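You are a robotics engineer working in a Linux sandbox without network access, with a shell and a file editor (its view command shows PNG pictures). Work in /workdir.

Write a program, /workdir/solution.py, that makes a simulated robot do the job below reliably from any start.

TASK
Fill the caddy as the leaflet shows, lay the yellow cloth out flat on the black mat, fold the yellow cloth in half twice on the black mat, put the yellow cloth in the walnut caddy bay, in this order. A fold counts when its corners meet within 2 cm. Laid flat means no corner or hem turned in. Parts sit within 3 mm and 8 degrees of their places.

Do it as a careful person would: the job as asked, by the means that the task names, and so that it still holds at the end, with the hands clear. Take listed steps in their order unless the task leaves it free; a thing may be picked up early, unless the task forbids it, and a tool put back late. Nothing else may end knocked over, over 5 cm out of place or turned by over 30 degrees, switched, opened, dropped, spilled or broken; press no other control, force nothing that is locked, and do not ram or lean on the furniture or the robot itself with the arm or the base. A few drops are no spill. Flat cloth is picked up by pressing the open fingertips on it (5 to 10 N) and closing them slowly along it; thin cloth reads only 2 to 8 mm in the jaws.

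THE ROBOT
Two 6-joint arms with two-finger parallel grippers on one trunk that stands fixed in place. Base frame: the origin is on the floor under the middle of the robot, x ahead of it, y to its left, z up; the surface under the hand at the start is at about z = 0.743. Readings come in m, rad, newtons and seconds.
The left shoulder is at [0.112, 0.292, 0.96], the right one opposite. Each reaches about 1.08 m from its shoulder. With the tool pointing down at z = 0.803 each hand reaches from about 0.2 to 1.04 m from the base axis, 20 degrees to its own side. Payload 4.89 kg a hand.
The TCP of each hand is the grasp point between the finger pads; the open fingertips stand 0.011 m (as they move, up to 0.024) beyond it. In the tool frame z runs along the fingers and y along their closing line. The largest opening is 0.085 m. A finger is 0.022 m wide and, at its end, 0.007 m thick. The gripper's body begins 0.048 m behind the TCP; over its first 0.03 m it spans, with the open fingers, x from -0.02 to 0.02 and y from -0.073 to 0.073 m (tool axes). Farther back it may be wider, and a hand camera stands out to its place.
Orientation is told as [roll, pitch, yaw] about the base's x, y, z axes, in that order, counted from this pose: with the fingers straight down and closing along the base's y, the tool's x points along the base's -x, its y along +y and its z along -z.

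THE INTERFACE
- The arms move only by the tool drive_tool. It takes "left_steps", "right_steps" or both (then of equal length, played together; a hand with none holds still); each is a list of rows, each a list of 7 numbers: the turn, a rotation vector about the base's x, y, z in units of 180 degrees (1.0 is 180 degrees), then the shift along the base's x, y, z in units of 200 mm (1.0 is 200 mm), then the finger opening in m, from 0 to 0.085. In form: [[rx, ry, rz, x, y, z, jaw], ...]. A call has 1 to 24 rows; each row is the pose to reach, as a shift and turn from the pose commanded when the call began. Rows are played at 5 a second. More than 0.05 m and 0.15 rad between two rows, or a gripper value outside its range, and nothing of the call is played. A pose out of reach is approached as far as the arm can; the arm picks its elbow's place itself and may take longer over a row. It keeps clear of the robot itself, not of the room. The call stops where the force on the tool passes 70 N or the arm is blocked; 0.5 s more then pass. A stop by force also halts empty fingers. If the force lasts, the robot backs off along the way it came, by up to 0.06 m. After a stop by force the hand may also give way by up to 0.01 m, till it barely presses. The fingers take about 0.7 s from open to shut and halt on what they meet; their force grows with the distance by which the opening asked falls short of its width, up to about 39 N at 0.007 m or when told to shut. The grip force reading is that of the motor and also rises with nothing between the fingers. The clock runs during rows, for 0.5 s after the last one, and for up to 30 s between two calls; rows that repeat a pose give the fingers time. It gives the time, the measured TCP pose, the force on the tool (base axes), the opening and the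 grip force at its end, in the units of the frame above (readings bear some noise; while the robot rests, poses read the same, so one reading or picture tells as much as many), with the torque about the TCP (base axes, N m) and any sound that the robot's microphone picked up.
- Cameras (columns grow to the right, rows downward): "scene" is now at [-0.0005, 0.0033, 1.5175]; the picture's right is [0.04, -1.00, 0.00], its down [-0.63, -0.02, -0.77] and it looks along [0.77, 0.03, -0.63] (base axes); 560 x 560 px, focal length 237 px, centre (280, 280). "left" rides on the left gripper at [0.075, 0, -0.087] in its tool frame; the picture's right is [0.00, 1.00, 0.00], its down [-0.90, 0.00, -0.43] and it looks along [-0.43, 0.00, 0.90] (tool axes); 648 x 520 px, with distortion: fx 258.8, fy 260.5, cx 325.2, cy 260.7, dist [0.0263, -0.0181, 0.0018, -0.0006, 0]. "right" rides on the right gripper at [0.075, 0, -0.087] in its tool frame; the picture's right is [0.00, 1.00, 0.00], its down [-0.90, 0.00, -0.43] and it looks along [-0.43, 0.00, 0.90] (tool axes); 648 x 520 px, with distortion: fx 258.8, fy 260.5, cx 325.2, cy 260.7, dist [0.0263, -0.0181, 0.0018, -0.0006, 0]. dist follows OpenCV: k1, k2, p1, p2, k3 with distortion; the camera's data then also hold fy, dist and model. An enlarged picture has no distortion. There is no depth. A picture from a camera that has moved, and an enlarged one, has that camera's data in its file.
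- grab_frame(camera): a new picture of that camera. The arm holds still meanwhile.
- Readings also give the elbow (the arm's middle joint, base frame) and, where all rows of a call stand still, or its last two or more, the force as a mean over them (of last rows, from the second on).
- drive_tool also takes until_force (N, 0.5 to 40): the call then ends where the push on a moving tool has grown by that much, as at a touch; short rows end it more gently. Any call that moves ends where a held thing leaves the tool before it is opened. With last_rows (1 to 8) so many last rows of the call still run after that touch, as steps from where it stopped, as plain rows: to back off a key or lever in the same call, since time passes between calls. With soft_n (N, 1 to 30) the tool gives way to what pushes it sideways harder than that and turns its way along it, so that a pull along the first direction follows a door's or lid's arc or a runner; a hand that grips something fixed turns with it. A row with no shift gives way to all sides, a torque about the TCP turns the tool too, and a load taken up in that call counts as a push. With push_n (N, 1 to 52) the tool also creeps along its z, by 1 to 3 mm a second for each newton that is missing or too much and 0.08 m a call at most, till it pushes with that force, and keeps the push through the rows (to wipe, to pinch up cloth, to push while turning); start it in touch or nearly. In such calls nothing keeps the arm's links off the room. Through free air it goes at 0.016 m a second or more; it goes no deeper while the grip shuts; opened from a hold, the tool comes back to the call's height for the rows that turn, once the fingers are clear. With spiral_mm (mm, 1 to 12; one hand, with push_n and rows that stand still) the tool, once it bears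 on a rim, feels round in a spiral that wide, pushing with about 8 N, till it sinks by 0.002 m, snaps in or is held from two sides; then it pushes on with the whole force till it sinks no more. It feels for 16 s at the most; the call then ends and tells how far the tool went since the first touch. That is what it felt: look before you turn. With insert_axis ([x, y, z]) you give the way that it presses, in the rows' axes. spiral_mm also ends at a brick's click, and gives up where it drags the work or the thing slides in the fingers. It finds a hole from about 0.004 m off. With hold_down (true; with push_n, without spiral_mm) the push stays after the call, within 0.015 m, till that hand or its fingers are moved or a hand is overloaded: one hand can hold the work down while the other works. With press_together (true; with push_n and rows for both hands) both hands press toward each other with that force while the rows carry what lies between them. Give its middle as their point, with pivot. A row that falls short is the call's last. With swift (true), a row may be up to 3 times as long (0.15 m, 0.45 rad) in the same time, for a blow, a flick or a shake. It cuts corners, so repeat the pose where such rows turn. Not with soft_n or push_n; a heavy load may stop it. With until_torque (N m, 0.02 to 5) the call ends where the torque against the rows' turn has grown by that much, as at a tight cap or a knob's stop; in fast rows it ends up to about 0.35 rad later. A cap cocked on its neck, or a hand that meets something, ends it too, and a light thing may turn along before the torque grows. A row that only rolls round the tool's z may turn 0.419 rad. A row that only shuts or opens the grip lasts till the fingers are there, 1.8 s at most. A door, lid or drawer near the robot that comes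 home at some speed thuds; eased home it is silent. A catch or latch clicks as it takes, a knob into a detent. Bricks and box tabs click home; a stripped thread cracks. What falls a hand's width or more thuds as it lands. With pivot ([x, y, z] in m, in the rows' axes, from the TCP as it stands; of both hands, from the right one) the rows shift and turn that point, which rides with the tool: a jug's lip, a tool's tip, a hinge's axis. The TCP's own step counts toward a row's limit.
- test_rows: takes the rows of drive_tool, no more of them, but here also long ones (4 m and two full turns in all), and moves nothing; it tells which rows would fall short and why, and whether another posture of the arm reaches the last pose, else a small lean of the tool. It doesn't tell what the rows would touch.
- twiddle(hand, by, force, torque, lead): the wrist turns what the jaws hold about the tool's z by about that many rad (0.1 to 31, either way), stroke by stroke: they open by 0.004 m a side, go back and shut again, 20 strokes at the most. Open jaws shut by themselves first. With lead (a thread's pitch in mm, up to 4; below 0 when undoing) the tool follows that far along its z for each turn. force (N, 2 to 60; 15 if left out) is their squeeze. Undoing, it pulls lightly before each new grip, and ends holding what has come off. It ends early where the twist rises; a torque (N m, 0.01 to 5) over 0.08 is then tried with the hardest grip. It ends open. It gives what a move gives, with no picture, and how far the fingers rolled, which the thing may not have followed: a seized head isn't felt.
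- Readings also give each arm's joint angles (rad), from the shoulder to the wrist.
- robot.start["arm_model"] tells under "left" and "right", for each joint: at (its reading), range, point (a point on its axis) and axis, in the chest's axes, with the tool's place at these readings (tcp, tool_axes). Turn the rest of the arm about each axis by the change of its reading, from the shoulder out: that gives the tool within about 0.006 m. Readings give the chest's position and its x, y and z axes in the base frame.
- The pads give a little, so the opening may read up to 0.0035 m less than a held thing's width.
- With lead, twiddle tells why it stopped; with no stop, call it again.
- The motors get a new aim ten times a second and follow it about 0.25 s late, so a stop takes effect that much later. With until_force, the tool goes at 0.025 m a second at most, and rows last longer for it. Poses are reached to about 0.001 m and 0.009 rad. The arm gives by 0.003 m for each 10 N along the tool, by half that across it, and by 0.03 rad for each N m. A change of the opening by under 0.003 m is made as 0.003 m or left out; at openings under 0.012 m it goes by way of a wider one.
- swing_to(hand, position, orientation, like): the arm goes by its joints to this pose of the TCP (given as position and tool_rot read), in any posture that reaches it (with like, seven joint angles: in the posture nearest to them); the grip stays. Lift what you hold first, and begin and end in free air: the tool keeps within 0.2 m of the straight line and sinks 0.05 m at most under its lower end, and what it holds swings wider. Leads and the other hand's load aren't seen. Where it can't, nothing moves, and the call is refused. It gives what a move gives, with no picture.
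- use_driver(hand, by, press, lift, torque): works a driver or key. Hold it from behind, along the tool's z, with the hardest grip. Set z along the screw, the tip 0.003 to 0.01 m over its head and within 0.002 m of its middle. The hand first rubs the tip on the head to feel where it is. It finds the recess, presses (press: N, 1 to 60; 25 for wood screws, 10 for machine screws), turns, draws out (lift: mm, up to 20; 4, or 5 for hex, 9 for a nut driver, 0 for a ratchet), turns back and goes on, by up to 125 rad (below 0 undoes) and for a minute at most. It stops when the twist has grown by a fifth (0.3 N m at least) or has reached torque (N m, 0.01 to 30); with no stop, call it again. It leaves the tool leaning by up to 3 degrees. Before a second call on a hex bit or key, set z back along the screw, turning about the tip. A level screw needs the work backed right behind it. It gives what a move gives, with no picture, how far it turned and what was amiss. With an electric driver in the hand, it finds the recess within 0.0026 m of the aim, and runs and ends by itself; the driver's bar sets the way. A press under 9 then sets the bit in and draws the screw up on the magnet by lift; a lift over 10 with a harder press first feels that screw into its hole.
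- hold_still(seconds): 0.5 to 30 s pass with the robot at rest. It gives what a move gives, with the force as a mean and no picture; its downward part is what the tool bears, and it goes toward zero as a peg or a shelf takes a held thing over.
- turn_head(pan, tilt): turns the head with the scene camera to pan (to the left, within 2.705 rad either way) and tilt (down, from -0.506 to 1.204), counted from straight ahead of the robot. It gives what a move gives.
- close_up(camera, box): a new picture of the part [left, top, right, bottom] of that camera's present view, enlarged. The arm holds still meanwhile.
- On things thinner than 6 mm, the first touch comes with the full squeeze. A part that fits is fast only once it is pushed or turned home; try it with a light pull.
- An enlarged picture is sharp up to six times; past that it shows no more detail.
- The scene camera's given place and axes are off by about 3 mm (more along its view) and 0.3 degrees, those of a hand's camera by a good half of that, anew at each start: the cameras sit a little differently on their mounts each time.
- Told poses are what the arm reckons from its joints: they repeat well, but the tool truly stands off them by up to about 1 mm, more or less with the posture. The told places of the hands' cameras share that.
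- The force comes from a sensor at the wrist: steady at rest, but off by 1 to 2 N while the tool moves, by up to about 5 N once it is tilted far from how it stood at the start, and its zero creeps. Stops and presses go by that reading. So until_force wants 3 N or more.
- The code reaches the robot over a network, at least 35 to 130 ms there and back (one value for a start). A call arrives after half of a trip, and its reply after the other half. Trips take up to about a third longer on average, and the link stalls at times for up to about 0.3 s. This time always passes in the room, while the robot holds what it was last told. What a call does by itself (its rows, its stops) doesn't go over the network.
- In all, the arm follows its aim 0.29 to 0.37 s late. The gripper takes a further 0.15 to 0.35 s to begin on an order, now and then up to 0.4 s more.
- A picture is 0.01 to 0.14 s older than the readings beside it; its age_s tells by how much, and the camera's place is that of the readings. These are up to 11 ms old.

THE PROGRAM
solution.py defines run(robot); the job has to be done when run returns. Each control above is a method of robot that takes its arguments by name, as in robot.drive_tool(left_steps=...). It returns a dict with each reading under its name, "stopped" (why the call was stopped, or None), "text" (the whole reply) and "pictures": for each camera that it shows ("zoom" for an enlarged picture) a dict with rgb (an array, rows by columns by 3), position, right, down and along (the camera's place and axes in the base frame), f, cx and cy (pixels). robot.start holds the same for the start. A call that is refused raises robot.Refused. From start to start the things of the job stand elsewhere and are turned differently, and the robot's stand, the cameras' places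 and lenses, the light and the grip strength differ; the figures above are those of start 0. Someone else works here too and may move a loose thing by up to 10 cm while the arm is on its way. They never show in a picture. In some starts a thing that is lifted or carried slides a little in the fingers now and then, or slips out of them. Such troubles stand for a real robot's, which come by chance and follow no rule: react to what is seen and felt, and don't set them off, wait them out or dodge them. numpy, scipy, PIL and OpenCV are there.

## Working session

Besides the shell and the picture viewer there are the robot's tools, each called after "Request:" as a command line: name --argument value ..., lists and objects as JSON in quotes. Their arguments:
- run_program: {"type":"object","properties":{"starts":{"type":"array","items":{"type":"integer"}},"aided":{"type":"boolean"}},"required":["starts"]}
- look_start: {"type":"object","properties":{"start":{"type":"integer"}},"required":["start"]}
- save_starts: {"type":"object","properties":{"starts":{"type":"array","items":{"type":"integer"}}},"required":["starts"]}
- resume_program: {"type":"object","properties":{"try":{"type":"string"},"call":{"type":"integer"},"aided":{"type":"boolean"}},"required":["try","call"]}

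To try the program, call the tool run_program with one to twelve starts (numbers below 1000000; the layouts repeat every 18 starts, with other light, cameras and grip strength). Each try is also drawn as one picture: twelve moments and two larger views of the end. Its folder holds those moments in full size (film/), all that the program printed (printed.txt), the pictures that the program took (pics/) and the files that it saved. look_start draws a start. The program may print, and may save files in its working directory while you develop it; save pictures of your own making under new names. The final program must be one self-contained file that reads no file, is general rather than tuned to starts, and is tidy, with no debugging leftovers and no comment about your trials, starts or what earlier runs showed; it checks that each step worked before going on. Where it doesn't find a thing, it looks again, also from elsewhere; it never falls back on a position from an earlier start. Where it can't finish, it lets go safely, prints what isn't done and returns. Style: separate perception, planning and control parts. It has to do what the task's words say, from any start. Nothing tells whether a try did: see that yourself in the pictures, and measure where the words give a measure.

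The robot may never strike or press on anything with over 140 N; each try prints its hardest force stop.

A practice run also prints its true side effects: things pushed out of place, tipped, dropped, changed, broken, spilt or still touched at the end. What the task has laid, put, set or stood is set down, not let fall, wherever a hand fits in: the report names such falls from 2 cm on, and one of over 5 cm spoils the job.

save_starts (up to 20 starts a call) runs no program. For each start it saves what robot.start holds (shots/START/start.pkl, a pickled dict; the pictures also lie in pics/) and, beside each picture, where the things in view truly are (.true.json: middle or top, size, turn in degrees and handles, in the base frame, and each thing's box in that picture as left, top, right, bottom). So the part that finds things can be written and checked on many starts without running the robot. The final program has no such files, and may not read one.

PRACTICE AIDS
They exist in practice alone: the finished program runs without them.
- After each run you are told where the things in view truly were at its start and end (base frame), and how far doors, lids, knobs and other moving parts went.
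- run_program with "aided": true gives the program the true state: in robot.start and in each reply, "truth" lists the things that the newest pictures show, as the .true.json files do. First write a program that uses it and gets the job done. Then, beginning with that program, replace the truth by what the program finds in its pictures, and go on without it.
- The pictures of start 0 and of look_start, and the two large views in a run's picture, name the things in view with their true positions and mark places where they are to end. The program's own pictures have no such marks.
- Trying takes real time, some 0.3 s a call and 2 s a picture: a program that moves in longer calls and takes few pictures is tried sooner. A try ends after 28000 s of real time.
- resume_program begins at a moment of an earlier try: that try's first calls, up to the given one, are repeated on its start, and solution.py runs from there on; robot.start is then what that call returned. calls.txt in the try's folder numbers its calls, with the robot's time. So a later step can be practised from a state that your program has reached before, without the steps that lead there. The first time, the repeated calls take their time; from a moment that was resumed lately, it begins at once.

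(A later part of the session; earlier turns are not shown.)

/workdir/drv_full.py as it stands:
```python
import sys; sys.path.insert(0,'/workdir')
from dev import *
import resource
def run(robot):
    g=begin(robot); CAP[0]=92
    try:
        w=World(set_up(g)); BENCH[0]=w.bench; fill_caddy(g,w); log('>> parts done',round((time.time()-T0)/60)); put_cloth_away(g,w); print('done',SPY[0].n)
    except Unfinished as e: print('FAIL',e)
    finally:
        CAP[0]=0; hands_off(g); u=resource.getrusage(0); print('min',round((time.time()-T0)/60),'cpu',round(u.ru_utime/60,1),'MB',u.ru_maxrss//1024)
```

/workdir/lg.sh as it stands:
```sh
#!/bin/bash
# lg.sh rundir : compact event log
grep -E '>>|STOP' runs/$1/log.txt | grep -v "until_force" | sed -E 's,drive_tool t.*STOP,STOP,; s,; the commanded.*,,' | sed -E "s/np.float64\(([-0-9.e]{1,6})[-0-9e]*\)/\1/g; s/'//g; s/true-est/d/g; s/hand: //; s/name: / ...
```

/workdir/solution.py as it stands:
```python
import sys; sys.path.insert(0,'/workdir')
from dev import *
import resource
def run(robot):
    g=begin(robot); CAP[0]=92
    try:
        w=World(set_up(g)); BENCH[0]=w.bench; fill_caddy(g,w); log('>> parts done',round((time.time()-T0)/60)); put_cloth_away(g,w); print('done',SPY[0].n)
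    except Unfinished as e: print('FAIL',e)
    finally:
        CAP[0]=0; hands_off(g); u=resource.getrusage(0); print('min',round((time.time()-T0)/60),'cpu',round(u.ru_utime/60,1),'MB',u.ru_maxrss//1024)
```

```bash
cd /workdir && cat ls.sh; bash ls.sh 080 | cut -c1-900
```

```text
#!/bin/bash
# ls.sh runprefix : one line of spreading per start, then the fold events
for r in $(ls -v runs | grep "^$1_"); do echo "== $r: $(./lg.sh $r 100 | grep -E '^[0-9]+ (kite|pair|hem|stroke|flat)' | awk '{printf "%s%s ", substr($2,1,1), substr($3,2)}')"; ./lg.sh $r 260 | grep -E '^(halved|corner|stack|script|plough|match|[0-9]+ folded|[0-9]+ flat)' | sed 's/\.0\b//g; s/array//g' | grep -v '^match'; done
== 080_start181: k.17 k.25 p.33 p.39 p.72 s.77 s.84 h.81 s.82 h.9 s.8 s.96 h.95 s.79 s.0 f.02 k.26 
80 flat 1.02 [] {gaps: [4, 3, 10, 2]} @ 722
halved {outer: [[134, 147], [140, -151]], tops: [[136, 148], [139, -146]], true: [[133, -150], [131, 148], [130, 146], [132, -143]], @: 733}
corner {at: ([143., 142.]), true: [[126, 47], [134, 141], [141, 131], [126, 47]]} @ 749
stack {top: [76, 63], tips: [[75, 60], [70, 72]], apex: [-1, 1], true: [[74, 61], [67, 70], [73, 60], [69, 70]]}
81 folded 0.25 [] {stack: (([152., 148.]), 0.97, 0.013)} spread 12: 21,157,3 14,166,2 20,156,2 16,166,13 @ 758
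stack {top: [62, 70], tips: [[76, 48], [45, 76]], apex: [9, -1], true: [[61, 69], [77, 49], [55, 73], [43, 82]]}
82 folded 0.25 [] {stack: (([160., 161.]), 0.85, 0.042)} spread 48: -131,-247,4 -110,-233,4 -136,-252,4 -146,-264,15 @ 771
== 080_start183: k.16 k.23 p.49 s.82 s.99 s.0 f.02 p.27 p.52 s.79 s.94 h.92 s.76 s.99 s.0 f.03 
74 flat 1.02 [] {gaps: [3, 4, 2, 1]} @ 557
halved {outer: [[132, 150], [132, -149]], tops: [[131, 152], [134, -152]], true: [[132, 150], [133, -148], [132, -149], [133, 148]], @: 568}
corner {at: ([135., 144.]), true: [[134, 144], [130, 49], [128, 50], [135, 141]]} @ 584
stack {top: [78, 70], tips: [[75, 67], [69, 75]], apex: [0, 3], true: [[72, 73], [76, 66], [71, 75], [73, 71]]}
75 folded 0.26 [] {stack: (([152., 152.]), 0.98, 0.011)} spread 10: 14,169,1 18,162,9 13,171,2 15,167,2 @ 593
stack {top: [57, 71], tips: [[85, 44], [54, 77]], apex: [-4, 20], true: [[89, 42], [53, 66], [51, 77], [61, 72]]}
76 folded 0.27 [] {stack: (([177., 157.]), 0.84, 0.046)} spread 51: -131,-230,4 -147,-270,15 -157,-274,15 -154,-263,7 @ 607
85 flat 1.03 [] {gaps: [5, 2, 4, 2]} @ 736
halved {outer: [[132, 150], [133, -149]], tops: [[132, 152], [137, -148]], true: [[131, 149], [131, 149], [133, -149], [126, -141]], @: 747}
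corner {at: ([133., 144.]), true: [[132, 140], [131, 142], [127, 50], [119, 51]]} @ 763
stack {top: [77, 68], tips: [[75, 68], [74, 69]], apex: [0, 1], true: [[73, 67], [73, 69], [74, 65], [61, 71]]}
86 folded 0.26 [] {stack: (([149., 152.]), 0.98, 0.004)} spread 14: 12,165,5 12,167,1 13,163,17 0,169,2 @ 772
== 080_start184: k.2 k.41 p.34 p.29 p.44 p.65 s.81 s.86 s.96 h.98 s.79 f.01 p.26 k.4 k.36 
66 flat 1.01 [] {gaps: [5, 5, 3, 3]} @ 580
halved {outer: [[130, 151], [135, -147]], tops: [[134, 152], [139, -146]], true: [[130, 150], [132, 150], [134, -147], [127, -135]], @: 591}
corner {at: ([135., 146.]), true: [[132, 143], [135, 144], [125, 50], [119, 51]]} @ 607
stack {top: [77, 69], tips: [[74, 67], [70, 72]], apex: [-1, 4], true: [[70, 73], [73, 74], [73, 68], [66, 68]]}
67 folded 0.26 [] {stack: (([148., 150.]), 1, 0.008)} spread 9: -26,158,2 -23,159,1 -23,153,8 -30,153,3 @ 616
stack {top: [61, 74], tips: [[79, 67], [71, 77]], apex: [16, 3], true: [[73, 77], [80, 68], [58, 71], [52, 76]]}
68 folded 0.26 [] {stack: (([165., 155.]), 0.88, 0.019)} spread 29: -119,-230,4 -109,-225,4 -115,-246,11 -121,-251,7 @ 629
== 080_start185: 
== 080_start188: k.22 k.3 k.27 k.31 p.46 p.42 h.75 h.69 h.7 h.65 h.64 s.82 s.86 s.9 h.9 s.81 s.0 f.01 k.25 k.33 
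63 flat 1.01 [] {gaps: [7, 5, 4, 7]} @ 584
halved {outer: [[135, 148], [139, -153]], tops: [[134, 146], [139, -154]], true: [[131, -150], [132, 140], [133, 148], [134, -143]], @: 596}
corner {at: ([133., 144.]), true: [[129, 47], [133, 131], [133, 144], [-0, -4]]} @ 612
stack {top: False, tips: [[73, 70], [62, 81]], apex: [1, 1], true: [[64, 78], [75, 60], [75, 72], [-56, -76]]}
64 folded 0.25 [] {stack: (([147., 151.]), 0.98, inf)} spread 197: 98,177,16 109,159,6 109,171,1 -25,26,9 @ 621
stack {top: False, tips: [[73, 68], [63, 80]], apex: [2, 1], true: [[64, 77], [75, 60], [75, 72], [-56, -76]]}
65 folded 0.25 [] {stack: (([148., 152.]), 0.98, inf)} spread 197: 98,177,16 109,159,6 109,171,1 -25,26,9 @ 625
== 080_start189: k.2 k.21 k.27 k.3 k.3 p.25 p.44 p.56 p.5 p.77 s.8 s.96 p.9 s.81 s.88 s.98 s.99 f.0 
77 flat 1 [] {gaps: [4, 6, 5, 3]} @ 708
== 080_start190: k.19 k.26 k.23 k.32 k.39 k.38 p.38 p.56 s.85 h.85 s.83 s.98 f.0 p.25 k.36 k.38 
73 flat 1 [] {gaps: [8, 8, 5, 4]} @ 628
halved {outer: [[132, 149], [132, -148]], tops: [[133, 150], [134, -150]], true: [[131, 146], [134, 150], [133, -149], [130, -147]], @: 639}
corner {at: ([134., 142.]), true: [[131, 138], [135, 143], [130, 51], [125, 51]]} @ 655
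stack {top: [76, 70], tips: [[74, 65], [65, 76]], apex: [0, 3], true: [[69, 67], [73, 72], [74, 68], [67, 76]]}
74 folded 0.26 [] {stack: (([150., 154.]), 0.99, 0.014)} spread 11: -27,153,2 -23,158,1 -22,154,4 -29,162,5 @ 664
stack {top: [71, 73], tips: [[75, 57], [63, 76]], apex: [-1, 18], true: [[65, 73], [76, 56], [69, 70], [67, 74]]}
75 folded 0.25 [] {stack: (([154., 150.]), 0.92, 0.022)} spread 20: -133,-238,4 -116,-227,4 -130,-234,6 -134,-236,4 @ 677
== 080_start192: k.16 k.35 p.25 k.24 p.26 p.43 s.74 s.98 s.0 h.01 s.82 s.01 f.02 k.25 p.26 k.28 
75 flat 1.02 [] {gaps: [5, 4, 4, 5]} @ 674
halved {outer: [[135, 148], [135, -150]], tops: [[136, 152], [136, -152]], true: [[133, 144], [130, 145], [132, -152], [134, -152]], @: 685}
corner {at: ([136., 142.]), true: [[134, 139], [133, 134], [131, 47], [138, 47]]} @ 701
stack {top: False, tips: [[77, 46], [64, 76]], apex: [-1, 1], true: [[70, 68], [71, 63], [65, 72], [76, 43]]}
76 folded 0.25 [] {stack: (([151., 150.]), 0.96, inf)} spread 32: 15,164,1 16,159,2 10,169,10 21,139,19 @ 710
stack {top: False, tips: [[76, 49], [62, 78]], apex: [-1, -1], true: [[68, 69], [69, 64], [62, 74], [75, 45]]}
77 folded 0.25 [] {stack: (([149., 153.]), 0.95, inf)} spread 32: 15,164,1 16,159,2 10,169,10 21,139,19 @ 714
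== 080_start193: k.18 k.27 k.31 k.45 p.44 p.5 p.77 s.65 s.83 h.85 h.77 h.74 p.74 p.77 s.77 s.94 h.9 s.76 s.96 h.9 s.75 s.92 
== 080_start197: k.18 k.18 k.27 k.26 k.34 p.31 p.33 p.32 p.32 p.63 h.8 s.8 s.89 s.96 s.0 f.01 p.26 
62 flat 1.01 [] {gaps: [5, 4, 3, 5]} @ 571
halved {outer: [[135, 148], [133, -149]], tops: [[135, 150], [134, -150]], true: [[131, 147], [135, -144], [132, -151], [132, 146]], @: 584}
corner {at: ([136., 146.]), true: [[132, 145], [141, 49], [138, 49], [133, 142]]} @ 600
stack {top: [81, 60], tips: [[78, 57], [64, 72]], apex: [5, 1], true: [[67, 73], [79, 59], [74, 71], [69, 71]]}
63 folded 0.26 [] {stack: (([156., 150.]), 0.96, 0.021)} spread 18: 107,173,1 119,159,3 114,171,1 109,171,1 @ 609
```

```bash
cd /workdir && cat src/b9z_plan_cloth.py
```

```text
# =============================================================================
# Planning: pinching and carrying the cloth
# =============================================================================

PINCH_JAW = 0.042
CREASE_JAW = 0.039  # leaves the cloth room for one buckle only, midway between the fingers
HEM_DEPTH = 0.0445
LAY_LEAN = 0.5
HANG_Z = MAT_Z + CLOTH_SIDE - 0.01
FINGER_WIDTH, FINGER_THICKNESS = 0.022, 0.007


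@dataclass
class Pinch:
    """Where to pinch the cloth up: the jaws close along closing, and the corner's diagonal runs along inward."""
    spot: np.ndarray
    closing: np.ndarray
    inward: np.ndarray
    ground: float
    top: float
    flaw: float
    jaw: float = PINCH_JAW


def footprints(spot, closing, jaw, margin):
    """Points under each of the two fingertips."""
    offsets = [[side * depth * closing + width * across(closing)
                for depth in (jaw / 2, jaw / 2 + FINGER_THICKNESS + margin)
                for width in (-FINGER_WIDTH / 2 - margin, 0.0, FINGER_WIDTH / 2 + margin)] for side in (-1, 1)]
    return np.asarray(spot)[..., None, None, :] + np.array(offsets)


def pinches_at(corner, relief, jaw=PINCH_JAW):
    """Pinches across either edge of a corner or along its diagonal, as near its tip as both fingertips are on cloth."""
    spots = Grid.around(corner.tip, 0.06, 0.0015).points(0.0)[..., :2].reshape(-1, 2)
    pinches = []
    for closing, penalty in ((across(corner.edges[0]), 0.0), (-across(corner.edges[1]), 0.0), (corner.inward, 1.0)):
        covered = relief.at(relief.mask, footprints(spots, closing, jaw, 0.0015)).min((1, 2)) > 0.5
        if covered.any():
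            depth = np.where(covered, np.linalg.norm(spots - corner.tip - closing * jaw / 2, axis=1), np.inf)
            spot = spots[np.argmin(depth)]
            under = footprints(spot, closing, jaw, 0.0)
            heights, grounds = relief.at(relief.height, under), relief.at(relief.ground, under)
            flaw = penalty + depth.min() / 0.02 + heights.mean(1).max() / 0.015 + np.ptp(grounds) / 0.002
            pinches.append(Pinch(spot, closing, corner.inward, grounds.max(), heights.max(), corner.flaw + flaw, jaw))
    return pinches


def pinches_across(hem, relief):
    """A pinch across a hem near each of its ends, where the cloth lies low under both fingertips; or None."""
    pinches, jaw = [], CREASE_JAW
    for end, along in zip(hem.ends, (hem.along, -hem.along)):
        insets = np.arange(0.008, 0.08, 0.001)
        spots = end + np.outer(insets, along) + hem.inward * HEM_DEPTH
        covered = relief.at(relief.mask, footprints(spots, hem.inward, jaw, 0.003)).min((1, 2)) > 0.5
        under = footprints(spots, hem.inward, jaw, 0.0)
        heights, grounds = relief.at(relief.height, under), relief.at(relief.ground, under)
        flaws = np.where(covered, insets / 0.015 + np.maximum(heights.mean(2).max(1) - 0.005, 0) / 0.004, np.inf)
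        best = np.argmin(flaws)
        if not covered[best]:
            return None
        diagonal = unit(hem.inward + along)
        pinches.append(Pinch(spots[best], hem.inward, diagonal, grounds[best].max(), heights[best].max(), flaws[best], jaw))
    return pinches


def fingertip_pose(arm, spot, z, yaw, jaw):
    """The pose with both fingertips down at a spot, leaning about the closing line as far as the reach asks."""
    side = heading(yaw) * np.sign(heading(yaw) @ heading(arm.azimuth(at_height(spot, z))))
    for lean in np.arange(0.0, 0.65, 0.05):
        axes = tool_axes(yaw, side * lean)
        pose = Pose(at_height(spot, z + FINGER_WIDTH / 2 * np.sin(lean)) - axes[:, 2] * fingertip_reach(jaw), axes)
        if arm.spare(pose) > 0.004 and arm.spare(pose.raised(0.04)) > 0.002:
            return pose
    return None


@dataclass
class Hold:
    """A hand's hold on the cloth: its pose at the pinch, and its yaw less the bearing of the corner's diagonal."""
    hand: str
    pinch: Pinch
    pose: Pose
    twist: float
    cost: float


@dataclass
class Lay:
    """A plan to lay the cloth by two holds, ahead (way +1) or back (-1); slack where it has to be stretched first."""
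    holds: dict
    way: int
    slack: bool
    cost: float

    def yaws(self, span):
        """The hands' yaws with which the corners held trail as they would lie."""
        return {hand: trailing(hand, self.way, np.pi / 4 if span < CLOTH_SIDE else 1.2) + hold.twist for hand, hold in self.holds.items()}


def holds_for(hand, arm, pinches, obstacles):
    """The ways in which a hand can make these pinches, the best first."""
    found = []
    for pinch, side in itertools.product(pinches, (-1, 1)):
        yaw = bearing(pinch.closing) + side * np.pi / 2
        pose = fingertip_pose(arm, pinch.spot, pinch.ground, yaw, pinch.jaw)
        if pose is not None and room(arm, hand_body(pinch.jaw), pose, obstacles) > 0.004:
            twist = yaw - bearing(pinch.inward)
            camera_inward = max(0.0, OUTWARD[hand] * np.sin(twist - OUTWARD[hand] * np.pi / 2))
            found.append(Hold(hand, pinch, pose, twist, pinch.flaw + 3 * strain(arm, pose) + 0.5 * camera_inward))
    return sorted(found, key=lambda hold: hold.cost)


def trailing(hand, way, spread=np.pi / 4):
    """The bearing of a held corner's diagonal while the cloth is laid toward way (+1: ahead, -1: back) by both hands."""
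    return bearing([-way * np.cos(spread), -OUTWARD[hand] * np.sin(spread)])


def pair_poses(arms, centre, line, span, z, yaws, lean=0.0):
    """Both hands a span apart with their fingertips at height z; line is the bearing from the right to the left one."""
    ahead = -across(heading(line))
    return {hand: over_fingertips(arms[hand], at_height(np.asarray(centre[:2]) + heading(line) * OUTWARD[hand] * span / 2, z),
                                  yaws[hand], ahead * lean) for hand in HANDS}


def over_fingertips(arm, tips, yaw, lean=(0.0, 0.0)):
    """The pose with the shut fingertips at this point, leaning away from the shoulder no more than the reach asks."""
    outward = heading(arm.azimuth(tips))
    frames = (tool_axes(yaw, lean + outward * extra) for extra in np.arange(0.0, 1.2, 0.04))
    poses = [Pose(tips - axes[:, 2] * fingertip_reach(0.0), axes) for axes in frames]
    return next((pose for pose in poses if arm.spare(pose) > 0.006), max(poses, key=arm.spare))


def fingertips(pose):
    return pose.to_base([0.0, 0.0, fingertip_reach(0.0)])


@dataclass
class Step:
    """Hands that pass through their poses together. Jaws open at once and shut on the way; holding hands must end with cloth."""
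    ways: dict
    jaws: dict = field(default_factory=dict)
    speed: float = 0.1
    settle: int = 0
    holding: tuple = ()


def stages_of(steps):
    """The {hand: (pose, jaw)} that steps pass through."""
    poses, jaws, stages = {}, dict.fromkeys(HANDS, 0.0), []
    for step in steps:
        jaws |= step.jaws
        for stage in zip(*step.ways.values()):
            poses |= zip(step.ways, stage)
            stages.append({hand: (poses[hand], jaws[hand]) for hand in HANDS})
    return stages


def laying(arms, mat, span, yaws, way, lean):
    """Draws the cloth that hangs from both hands down over the mat, so that it ends in one pleat along the edge held."""
    def ways(width, *stages):
        path = [pair_poses(arms, mat.to_base([way * x, max(0.0, span / 2 - 0.16), 0.0]), np.pi / 2, width, MAT_Z + z, yaws,
                           way * lean * share) for x, z, share in stages]
        return {hand: [poses[hand] for poses in path] for hand in HANDS}

    return [Step(ways(span, (-0.17, 0.27, 0.0)), speed=0.15, settle=3, holding=HANDS),
            Step(ways(span + 0.003, (-0.15, 0.23, 0.0), (-0.035, 0.125, 0.4), (0.078, 0.055, 1.0)), speed=0.12, settle=1, holding=HANDS),
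            Step(ways(span + 0.003, (0.074, 0.028, 1.0), (0.06, 0.01, 1.0)), speed=0.06, settle=1)]


def plan_laying(arms, start, plan, span, mat, obstacles):
    """The steps that lay the cloth from these poses, with the hands turned to suit it as far as they have room; or None."""
    present = {hand: yaw_and_lean(start[hand].axes)[0] for hand in HANDS}
    for yaws, lean in itertools.product((plan.yaws(span), present), (LAY_LEAN, 0.0)):
        steps = laying(arms, mat, span, yaws, plan.way, lean)
        if path_is_clear(arms, [start] + [{hand: stage[hand][0] for hand in HANDS} for stage in stages_of(steps)], obstacles):
            return steps
    return None


def raising_path(arms, poses, centre, z):
    """Brings two hands from these poses up and side by side, without pulling the cloth between them."""
    left, right = (fingertips(poses[hand])[:2] for hand in HANDS)
    line, span = bearing(left - right), dist(left, right)
    yaws = {hand: arms[hand].angles(poses[hand])[0] for hand in HANDS}
    swing = wrap(np.pi / 2 - line)
    return [pair_poses(arms, (left + right) / 2 * (1 - share) + centre[:2] * share, line + swing * share, span - 0.003,
                       MAT_Z + 0.06 + (z - MAT_Z - 0.06) * height, {hand: yaws[hand] + swing * share for hand in HANDS})
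            for share, height in ((0.0, 0.0), (0.15, 0.35), (0.4, 0.65), (0.7, 0.9), (1.0, 1.0))]


def path_is_clear(arms, path, obstacles):
    """Whether both hands can follow a path of pose pairs, clear of the things and each other, and without unwinding."""
    for before, poses in zip(path[:1] + path, path):
        if capsule_gap(*(arms[hand].capsules(poses[hand], 0.0) for hand in HANDS)) < ARM_GAP + 0.004:
            return False
        for hand, arm in arms.items():
            unwinds = abs(arm.angles(poses[hand])[0] - arm.angles(before[hand])[0]) > np.pi
            if unwinds or room(arm, hand_body(0.0), poses[hand], obstacles) < 0.004:
                return False
    return True


def first_clear(arms, plans, mat, obstacles):
    """The cheapest of these lays for which both hands have room all the way; or None."""
    for plan in sorted(plans, key=lambda plan: plan.cost)[:60]:
        poses = {hand: hold.pose for hand, hold in plan.holds.items()}
        if capsule_gap(*(arms[hand].capsules(hold.pose, hold.pinch.jaw) for hand, hold in plan.holds.items())) > ARM_GAP + 0.004:
            path = [poses, *raising_path(arms, poses, mat.p, HANG_Z), pair_poses(arms, mat.p, np.pi / 2, 0.24, HANG_Z, plan.yaws(0.24))]
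            if path_is_clear(arms, path, obstacles):
                return plan
    return None


def plan_corner_lay(arms, options, is_open, mat, obstacles):
    """The best lay by two of the holds in {hand: [Hold]}; or None."""
    plans = []
    for left, right, way in itertools.product(options[LEFT], options[RIGHT], (-1, 1)):
        line = fingertips(left.pose)[:2] - fingertips(right.pose)[:2]
        span, swing = np.linalg.norm(line), wrap(np.pi / 2 - bearing(line))
        if span < 0.1 or abs(swing) > 1.9:
            continue
        turns = [wrap(trailing(hold.hand, way) + hold.twist - yaw_and_lean(hold.pose.axes)[0] - swing) for hold in (left, right)]
        cost = left.cost + right.cost + 0.8 * abs(swing) + 1.2 * np.abs(turns).sum() + 60 * max(0.0, span - 0.27)
        if is_open:
            cost += 30 * max(0.0, 0.22 - span) + 1.5 * sum(abs(hold.pinch.closing @ unit(line)) for hold in (left, right))
        plans.append(Lay({LEFT: left, RIGHT: right}, way, True, cost))
    return first_clear(arms, plans, mat, obstacles)


def plan_hem_lay(arms, relief, doubt, mat, obstacles):
    """The best lay by the ends of a hem, rather not the one that faces along doubt; or None."""
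    plans = []
    for hem, way in itertools.product(find_hems(relief), (-1, 1)):
        pinches = pinches_across(hem, relief)
        swing = wrap(bearing([-way, 0.0]) - bearing(hem.inward))
        if pinches is None or abs(swing) > 1.9:
            continue
        holds = {}
        for hand, pinch in zip(HANDS, pinches[::-way]):
            yaw = -OUTWARD[hand] * np.pi / 2 - swing
            pose = fingertip_pose(arms[hand], pinch.spot, pinch.ground, yaw, pinch.jaw)
            if pose is not None and room(arms[hand], hand_body(pinch.jaw), pose, obstacles) > 0.004:
                cost = pinch.flaw + 2 * np.hypot(*yaw_and_lean(pose.axes)[1])
                holds[hand] = Hold(hand, pinch, pose, yaw - bearing(pinch.inward), cost)
        if len(holds) == 2 and dist(*(pinch.spot for pinch in pinches)) > 0.14:
            cost = sum(hold.cost for hold in holds.values()) + abs(CLOTH_SIDE - hem.length) / 0.007 + 4 * max(0.0, 1 - hem.share)
            cost += 0.6 * abs(swing) + 2 * max(0.0, -hem.inward @ doubt)
            plans.append(Lay(holds, way, hem.length < CLOTH_SIDE - 0.02, cost))
    return first_clear(arms, plans, mat, obstacles)


def plan_opening(arms, relief, anchor, doubt, mat, obstacles):
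    """The next step toward an open cloth: a lay, or else None and the single holds that could draw it out.

    anchor is a hold that a hand has already, if any.
    """
    is_open = anchor is None and relief.share > 0.42
    by_hem = plan_hem_lay(arms, relief, doubt, mat, obstacles) if is_open else None
    if by_hem and by_hem.cost < 8.0:
        return by_hem, []
    corners = [corner for corner in find_corners(relief) if anchor is None or dist(corner.tip, anchor.pose.p[:2]) > 0.15]
    pinches = [pinch for corner in corners[:5] for pinch in pinches_at(corner, relief)]
    singles = {hand: holds_for(hand, arms[hand], pinches, obstacles) for hand in HANDS if anchor is None or hand != anchor.hand}
    options = {hand: [hold for hold in found if hold.pinch.flaw < (10.0 if is_open else 6.5 if anchor else 5.0)]
               for hand, found in singles.items()}
    if anchor is not None:
        options[anchor.hand] = [anchor] if anchor.pinch.flaw < 5.0 else []
    plan = plan_corner_lay(arms, options, is_open, mat, obstacles) or by_hem
    return plan, sorted(itertools.chain(*singles.values()), key=lambda hold: hold.cost)


@dataclass
class Press:
    """Shut fingertips pressed on the cloth at a pose, over cloth this high, and drawn along by a shift.

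    The part of the shift that tautens the cloth comes first.
    """
    pose: Pose
    top: float
    shift: np.ndarray
    tautening: np.ndarray
    cost: float


def press_at(arm, obstacles, point, top, shift, tautening=(0.0, 0.0)):
    """The best way for a hand to press at a point under cloth this high, and to draw it by a shift; or None."""
    presses, shift = [], at_height(shift, 0.0)
    for yaw in bearing(shift) + np.arange(4) * np.pi / 2:
        ends = [fingertip_pose(arm, (point + share * shift)[:2], point[2], yaw, 0.0) for share in (0, 1)]
        if all(ends):
            share = int(strain(arm, ends[1]) > strain(arm, ends[0]))
            pose = ends[share].shifted(-share * shift)
            if all(room(arm, hand_body(0.0), pose.shifted(shift * k), obstacles) > 0.004 for k in (0, 1)):
                facing = abs(np.cos(yaw - bearing(shift))) + 0.3 * np.sin(yaw) * np.sign(arm.base[1])
                presses.append(Press(pose, top, shift, at_height(tautening, 0.0), 3 * strain(arm, pose) + 0.3 * facing))
    return min(presses, key=lambda press: press.cost, default=None)


def press_near(arm, relief, obstacles, point, shift, tautening=(0.0, 0.0)):
    """The best way for a hand to press on the cloth just inside its edge near a point, and draw it by a shift; or None."""
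    spots, way = Grid.around(point, 0.045, 0.002).points(0.0)[..., :2].reshape(-1, 2), unit(shift)
    under = footprints(spots, way, 0.0, 0.001)
    bites = relief.at(relief.mask, spots[:, None] + np.outer(np.arange(0.001, 0.06, 0.002), way)).sum(1) * 0.002
    tops = relief.at(cv2.dilate(relief.height, disc(2)), under).max((1, 2))
    costs = np.abs(bites - 0.013) / 0.008 + np.linalg.norm(spots - point, axis=1) / 0.02 + tops / 0.012
    costs[relief.at(relief.mask, under).min((1, 2)) < 0.5] = np.inf
    best = np.argmin(costs)
    foot = at_height(spots[best], relief.at(relief.ground, spots[best]))
    press = press_at(arm, obstacles, foot, tops[best], shift, tautening) if np.isfinite(costs[best]) else None
    return press and replace(press, cost=press.cost + costs[best])


def plan_presses(arms, relief, choices, obstacles):
    """The best way for both hands to make one of these choices, each a cost and two (point, shift) pairs; or None."""
    plans = []
    for (cost, *jobs), hands in itertools.product(choices, (HANDS, HANDS[::-1])):
        presses = {hand: press_near(arms[hand], relief, obstacles, *job) for hand, job in zip(hands, jobs)}
        if all(presses.values()) and all(
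                capsule_gap(*(arms[hand].capsules(press.pose.shifted(press.shift * share), 0.0) for hand, press in presses.items())) > 0.02
                for share in (0, 1)):
            plans.append((cost + sum(press.cost for press in presses.values()), presses))
    return min(plans, key=lambda plan: plan[0], default=(0, None))[1]


def plan_stroke(arms, relief, square, obstacles):
    """Presses that draw out the side of the cloth that falls shortest, or one place of it against a hold."""
    side = np.argmax(np.sort(square.gaps, axis=1)[:, 14:].mean(1))
    ends, outward = [side, (side + 1) % 4], square.outward(side)
    lacks = square.corners - square.tips
    middle = square.gaps[side, 10:31].max()
    if min(lacks[ends] @ outward) > 0.015:
        jobs = []
        for k, sideways in zip(ends, (-across(outward), across(outward))):
            tautening = sideways * (max(0.0, lacks[k] @ sideways) + 0.004)
            shift = outward * (lacks[k] @ outward + 0.012) + tautening + 0.003 * sideways
            jobs.append((square.tips[k] - 0.024 * sideways, shift, tautening))
        presses = plan_presses(arms, relief, [(0.0, *jobs)], obstacles)
        if presses:
            return presses
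    worst = np.argmax(np.linalg.norm(lacks, axis=1))
    point, lack = square.tips[worst], lacks[worst]
    if middle > np.linalg.norm(lack):
        goal = np.linspace(*square.corners[ends], 41)[10 + np.argmax(square.gaps[side, 10:31])]
        point, lack = goal - outward * middle, outward * middle
    holds = (square.tips + np.roll(square.tips, 1, 0)) / 2
    choices = [(8 * (1 + unit(hold - point) @ unit(lack)), (point, lack + 0.006 * unit(lack)), (hold, 0.001 * unit(hold - point)))
               for hold in (*square.tips, *holds) if unit(hold - point) @ unit(lack) < -0.5 and dist(hold, point) > 0.18]
    return plan_presses(arms, relief, choices, obstacles)


def plan_centring(arms, relief, square, mat, obstacles):
    """Presses that draw the flat cloth to the middle of the mat by its two leading corners."""
    shift = mat.p[:2] - square.pose.p[:2]
    choices = [(-8 * square.outward(side) @ unit(shift), *((square.tips[k], shift) for k in (side, (side + 1) % 4)))
               for side in range(4) if square.outward(side) @ unit(shift) > 0.3]
    return plan_presses(arms, relief, choices, obstacles)
```

```bash
cd /workdir && sed -i 's/CAP\[0\]=92/CAP[0]=84/' drv_full.py && cp drv_full.py solution.py && cp -r src src_bak_0100 && : > /tmp/mem.log
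```

```text
(no output)
```

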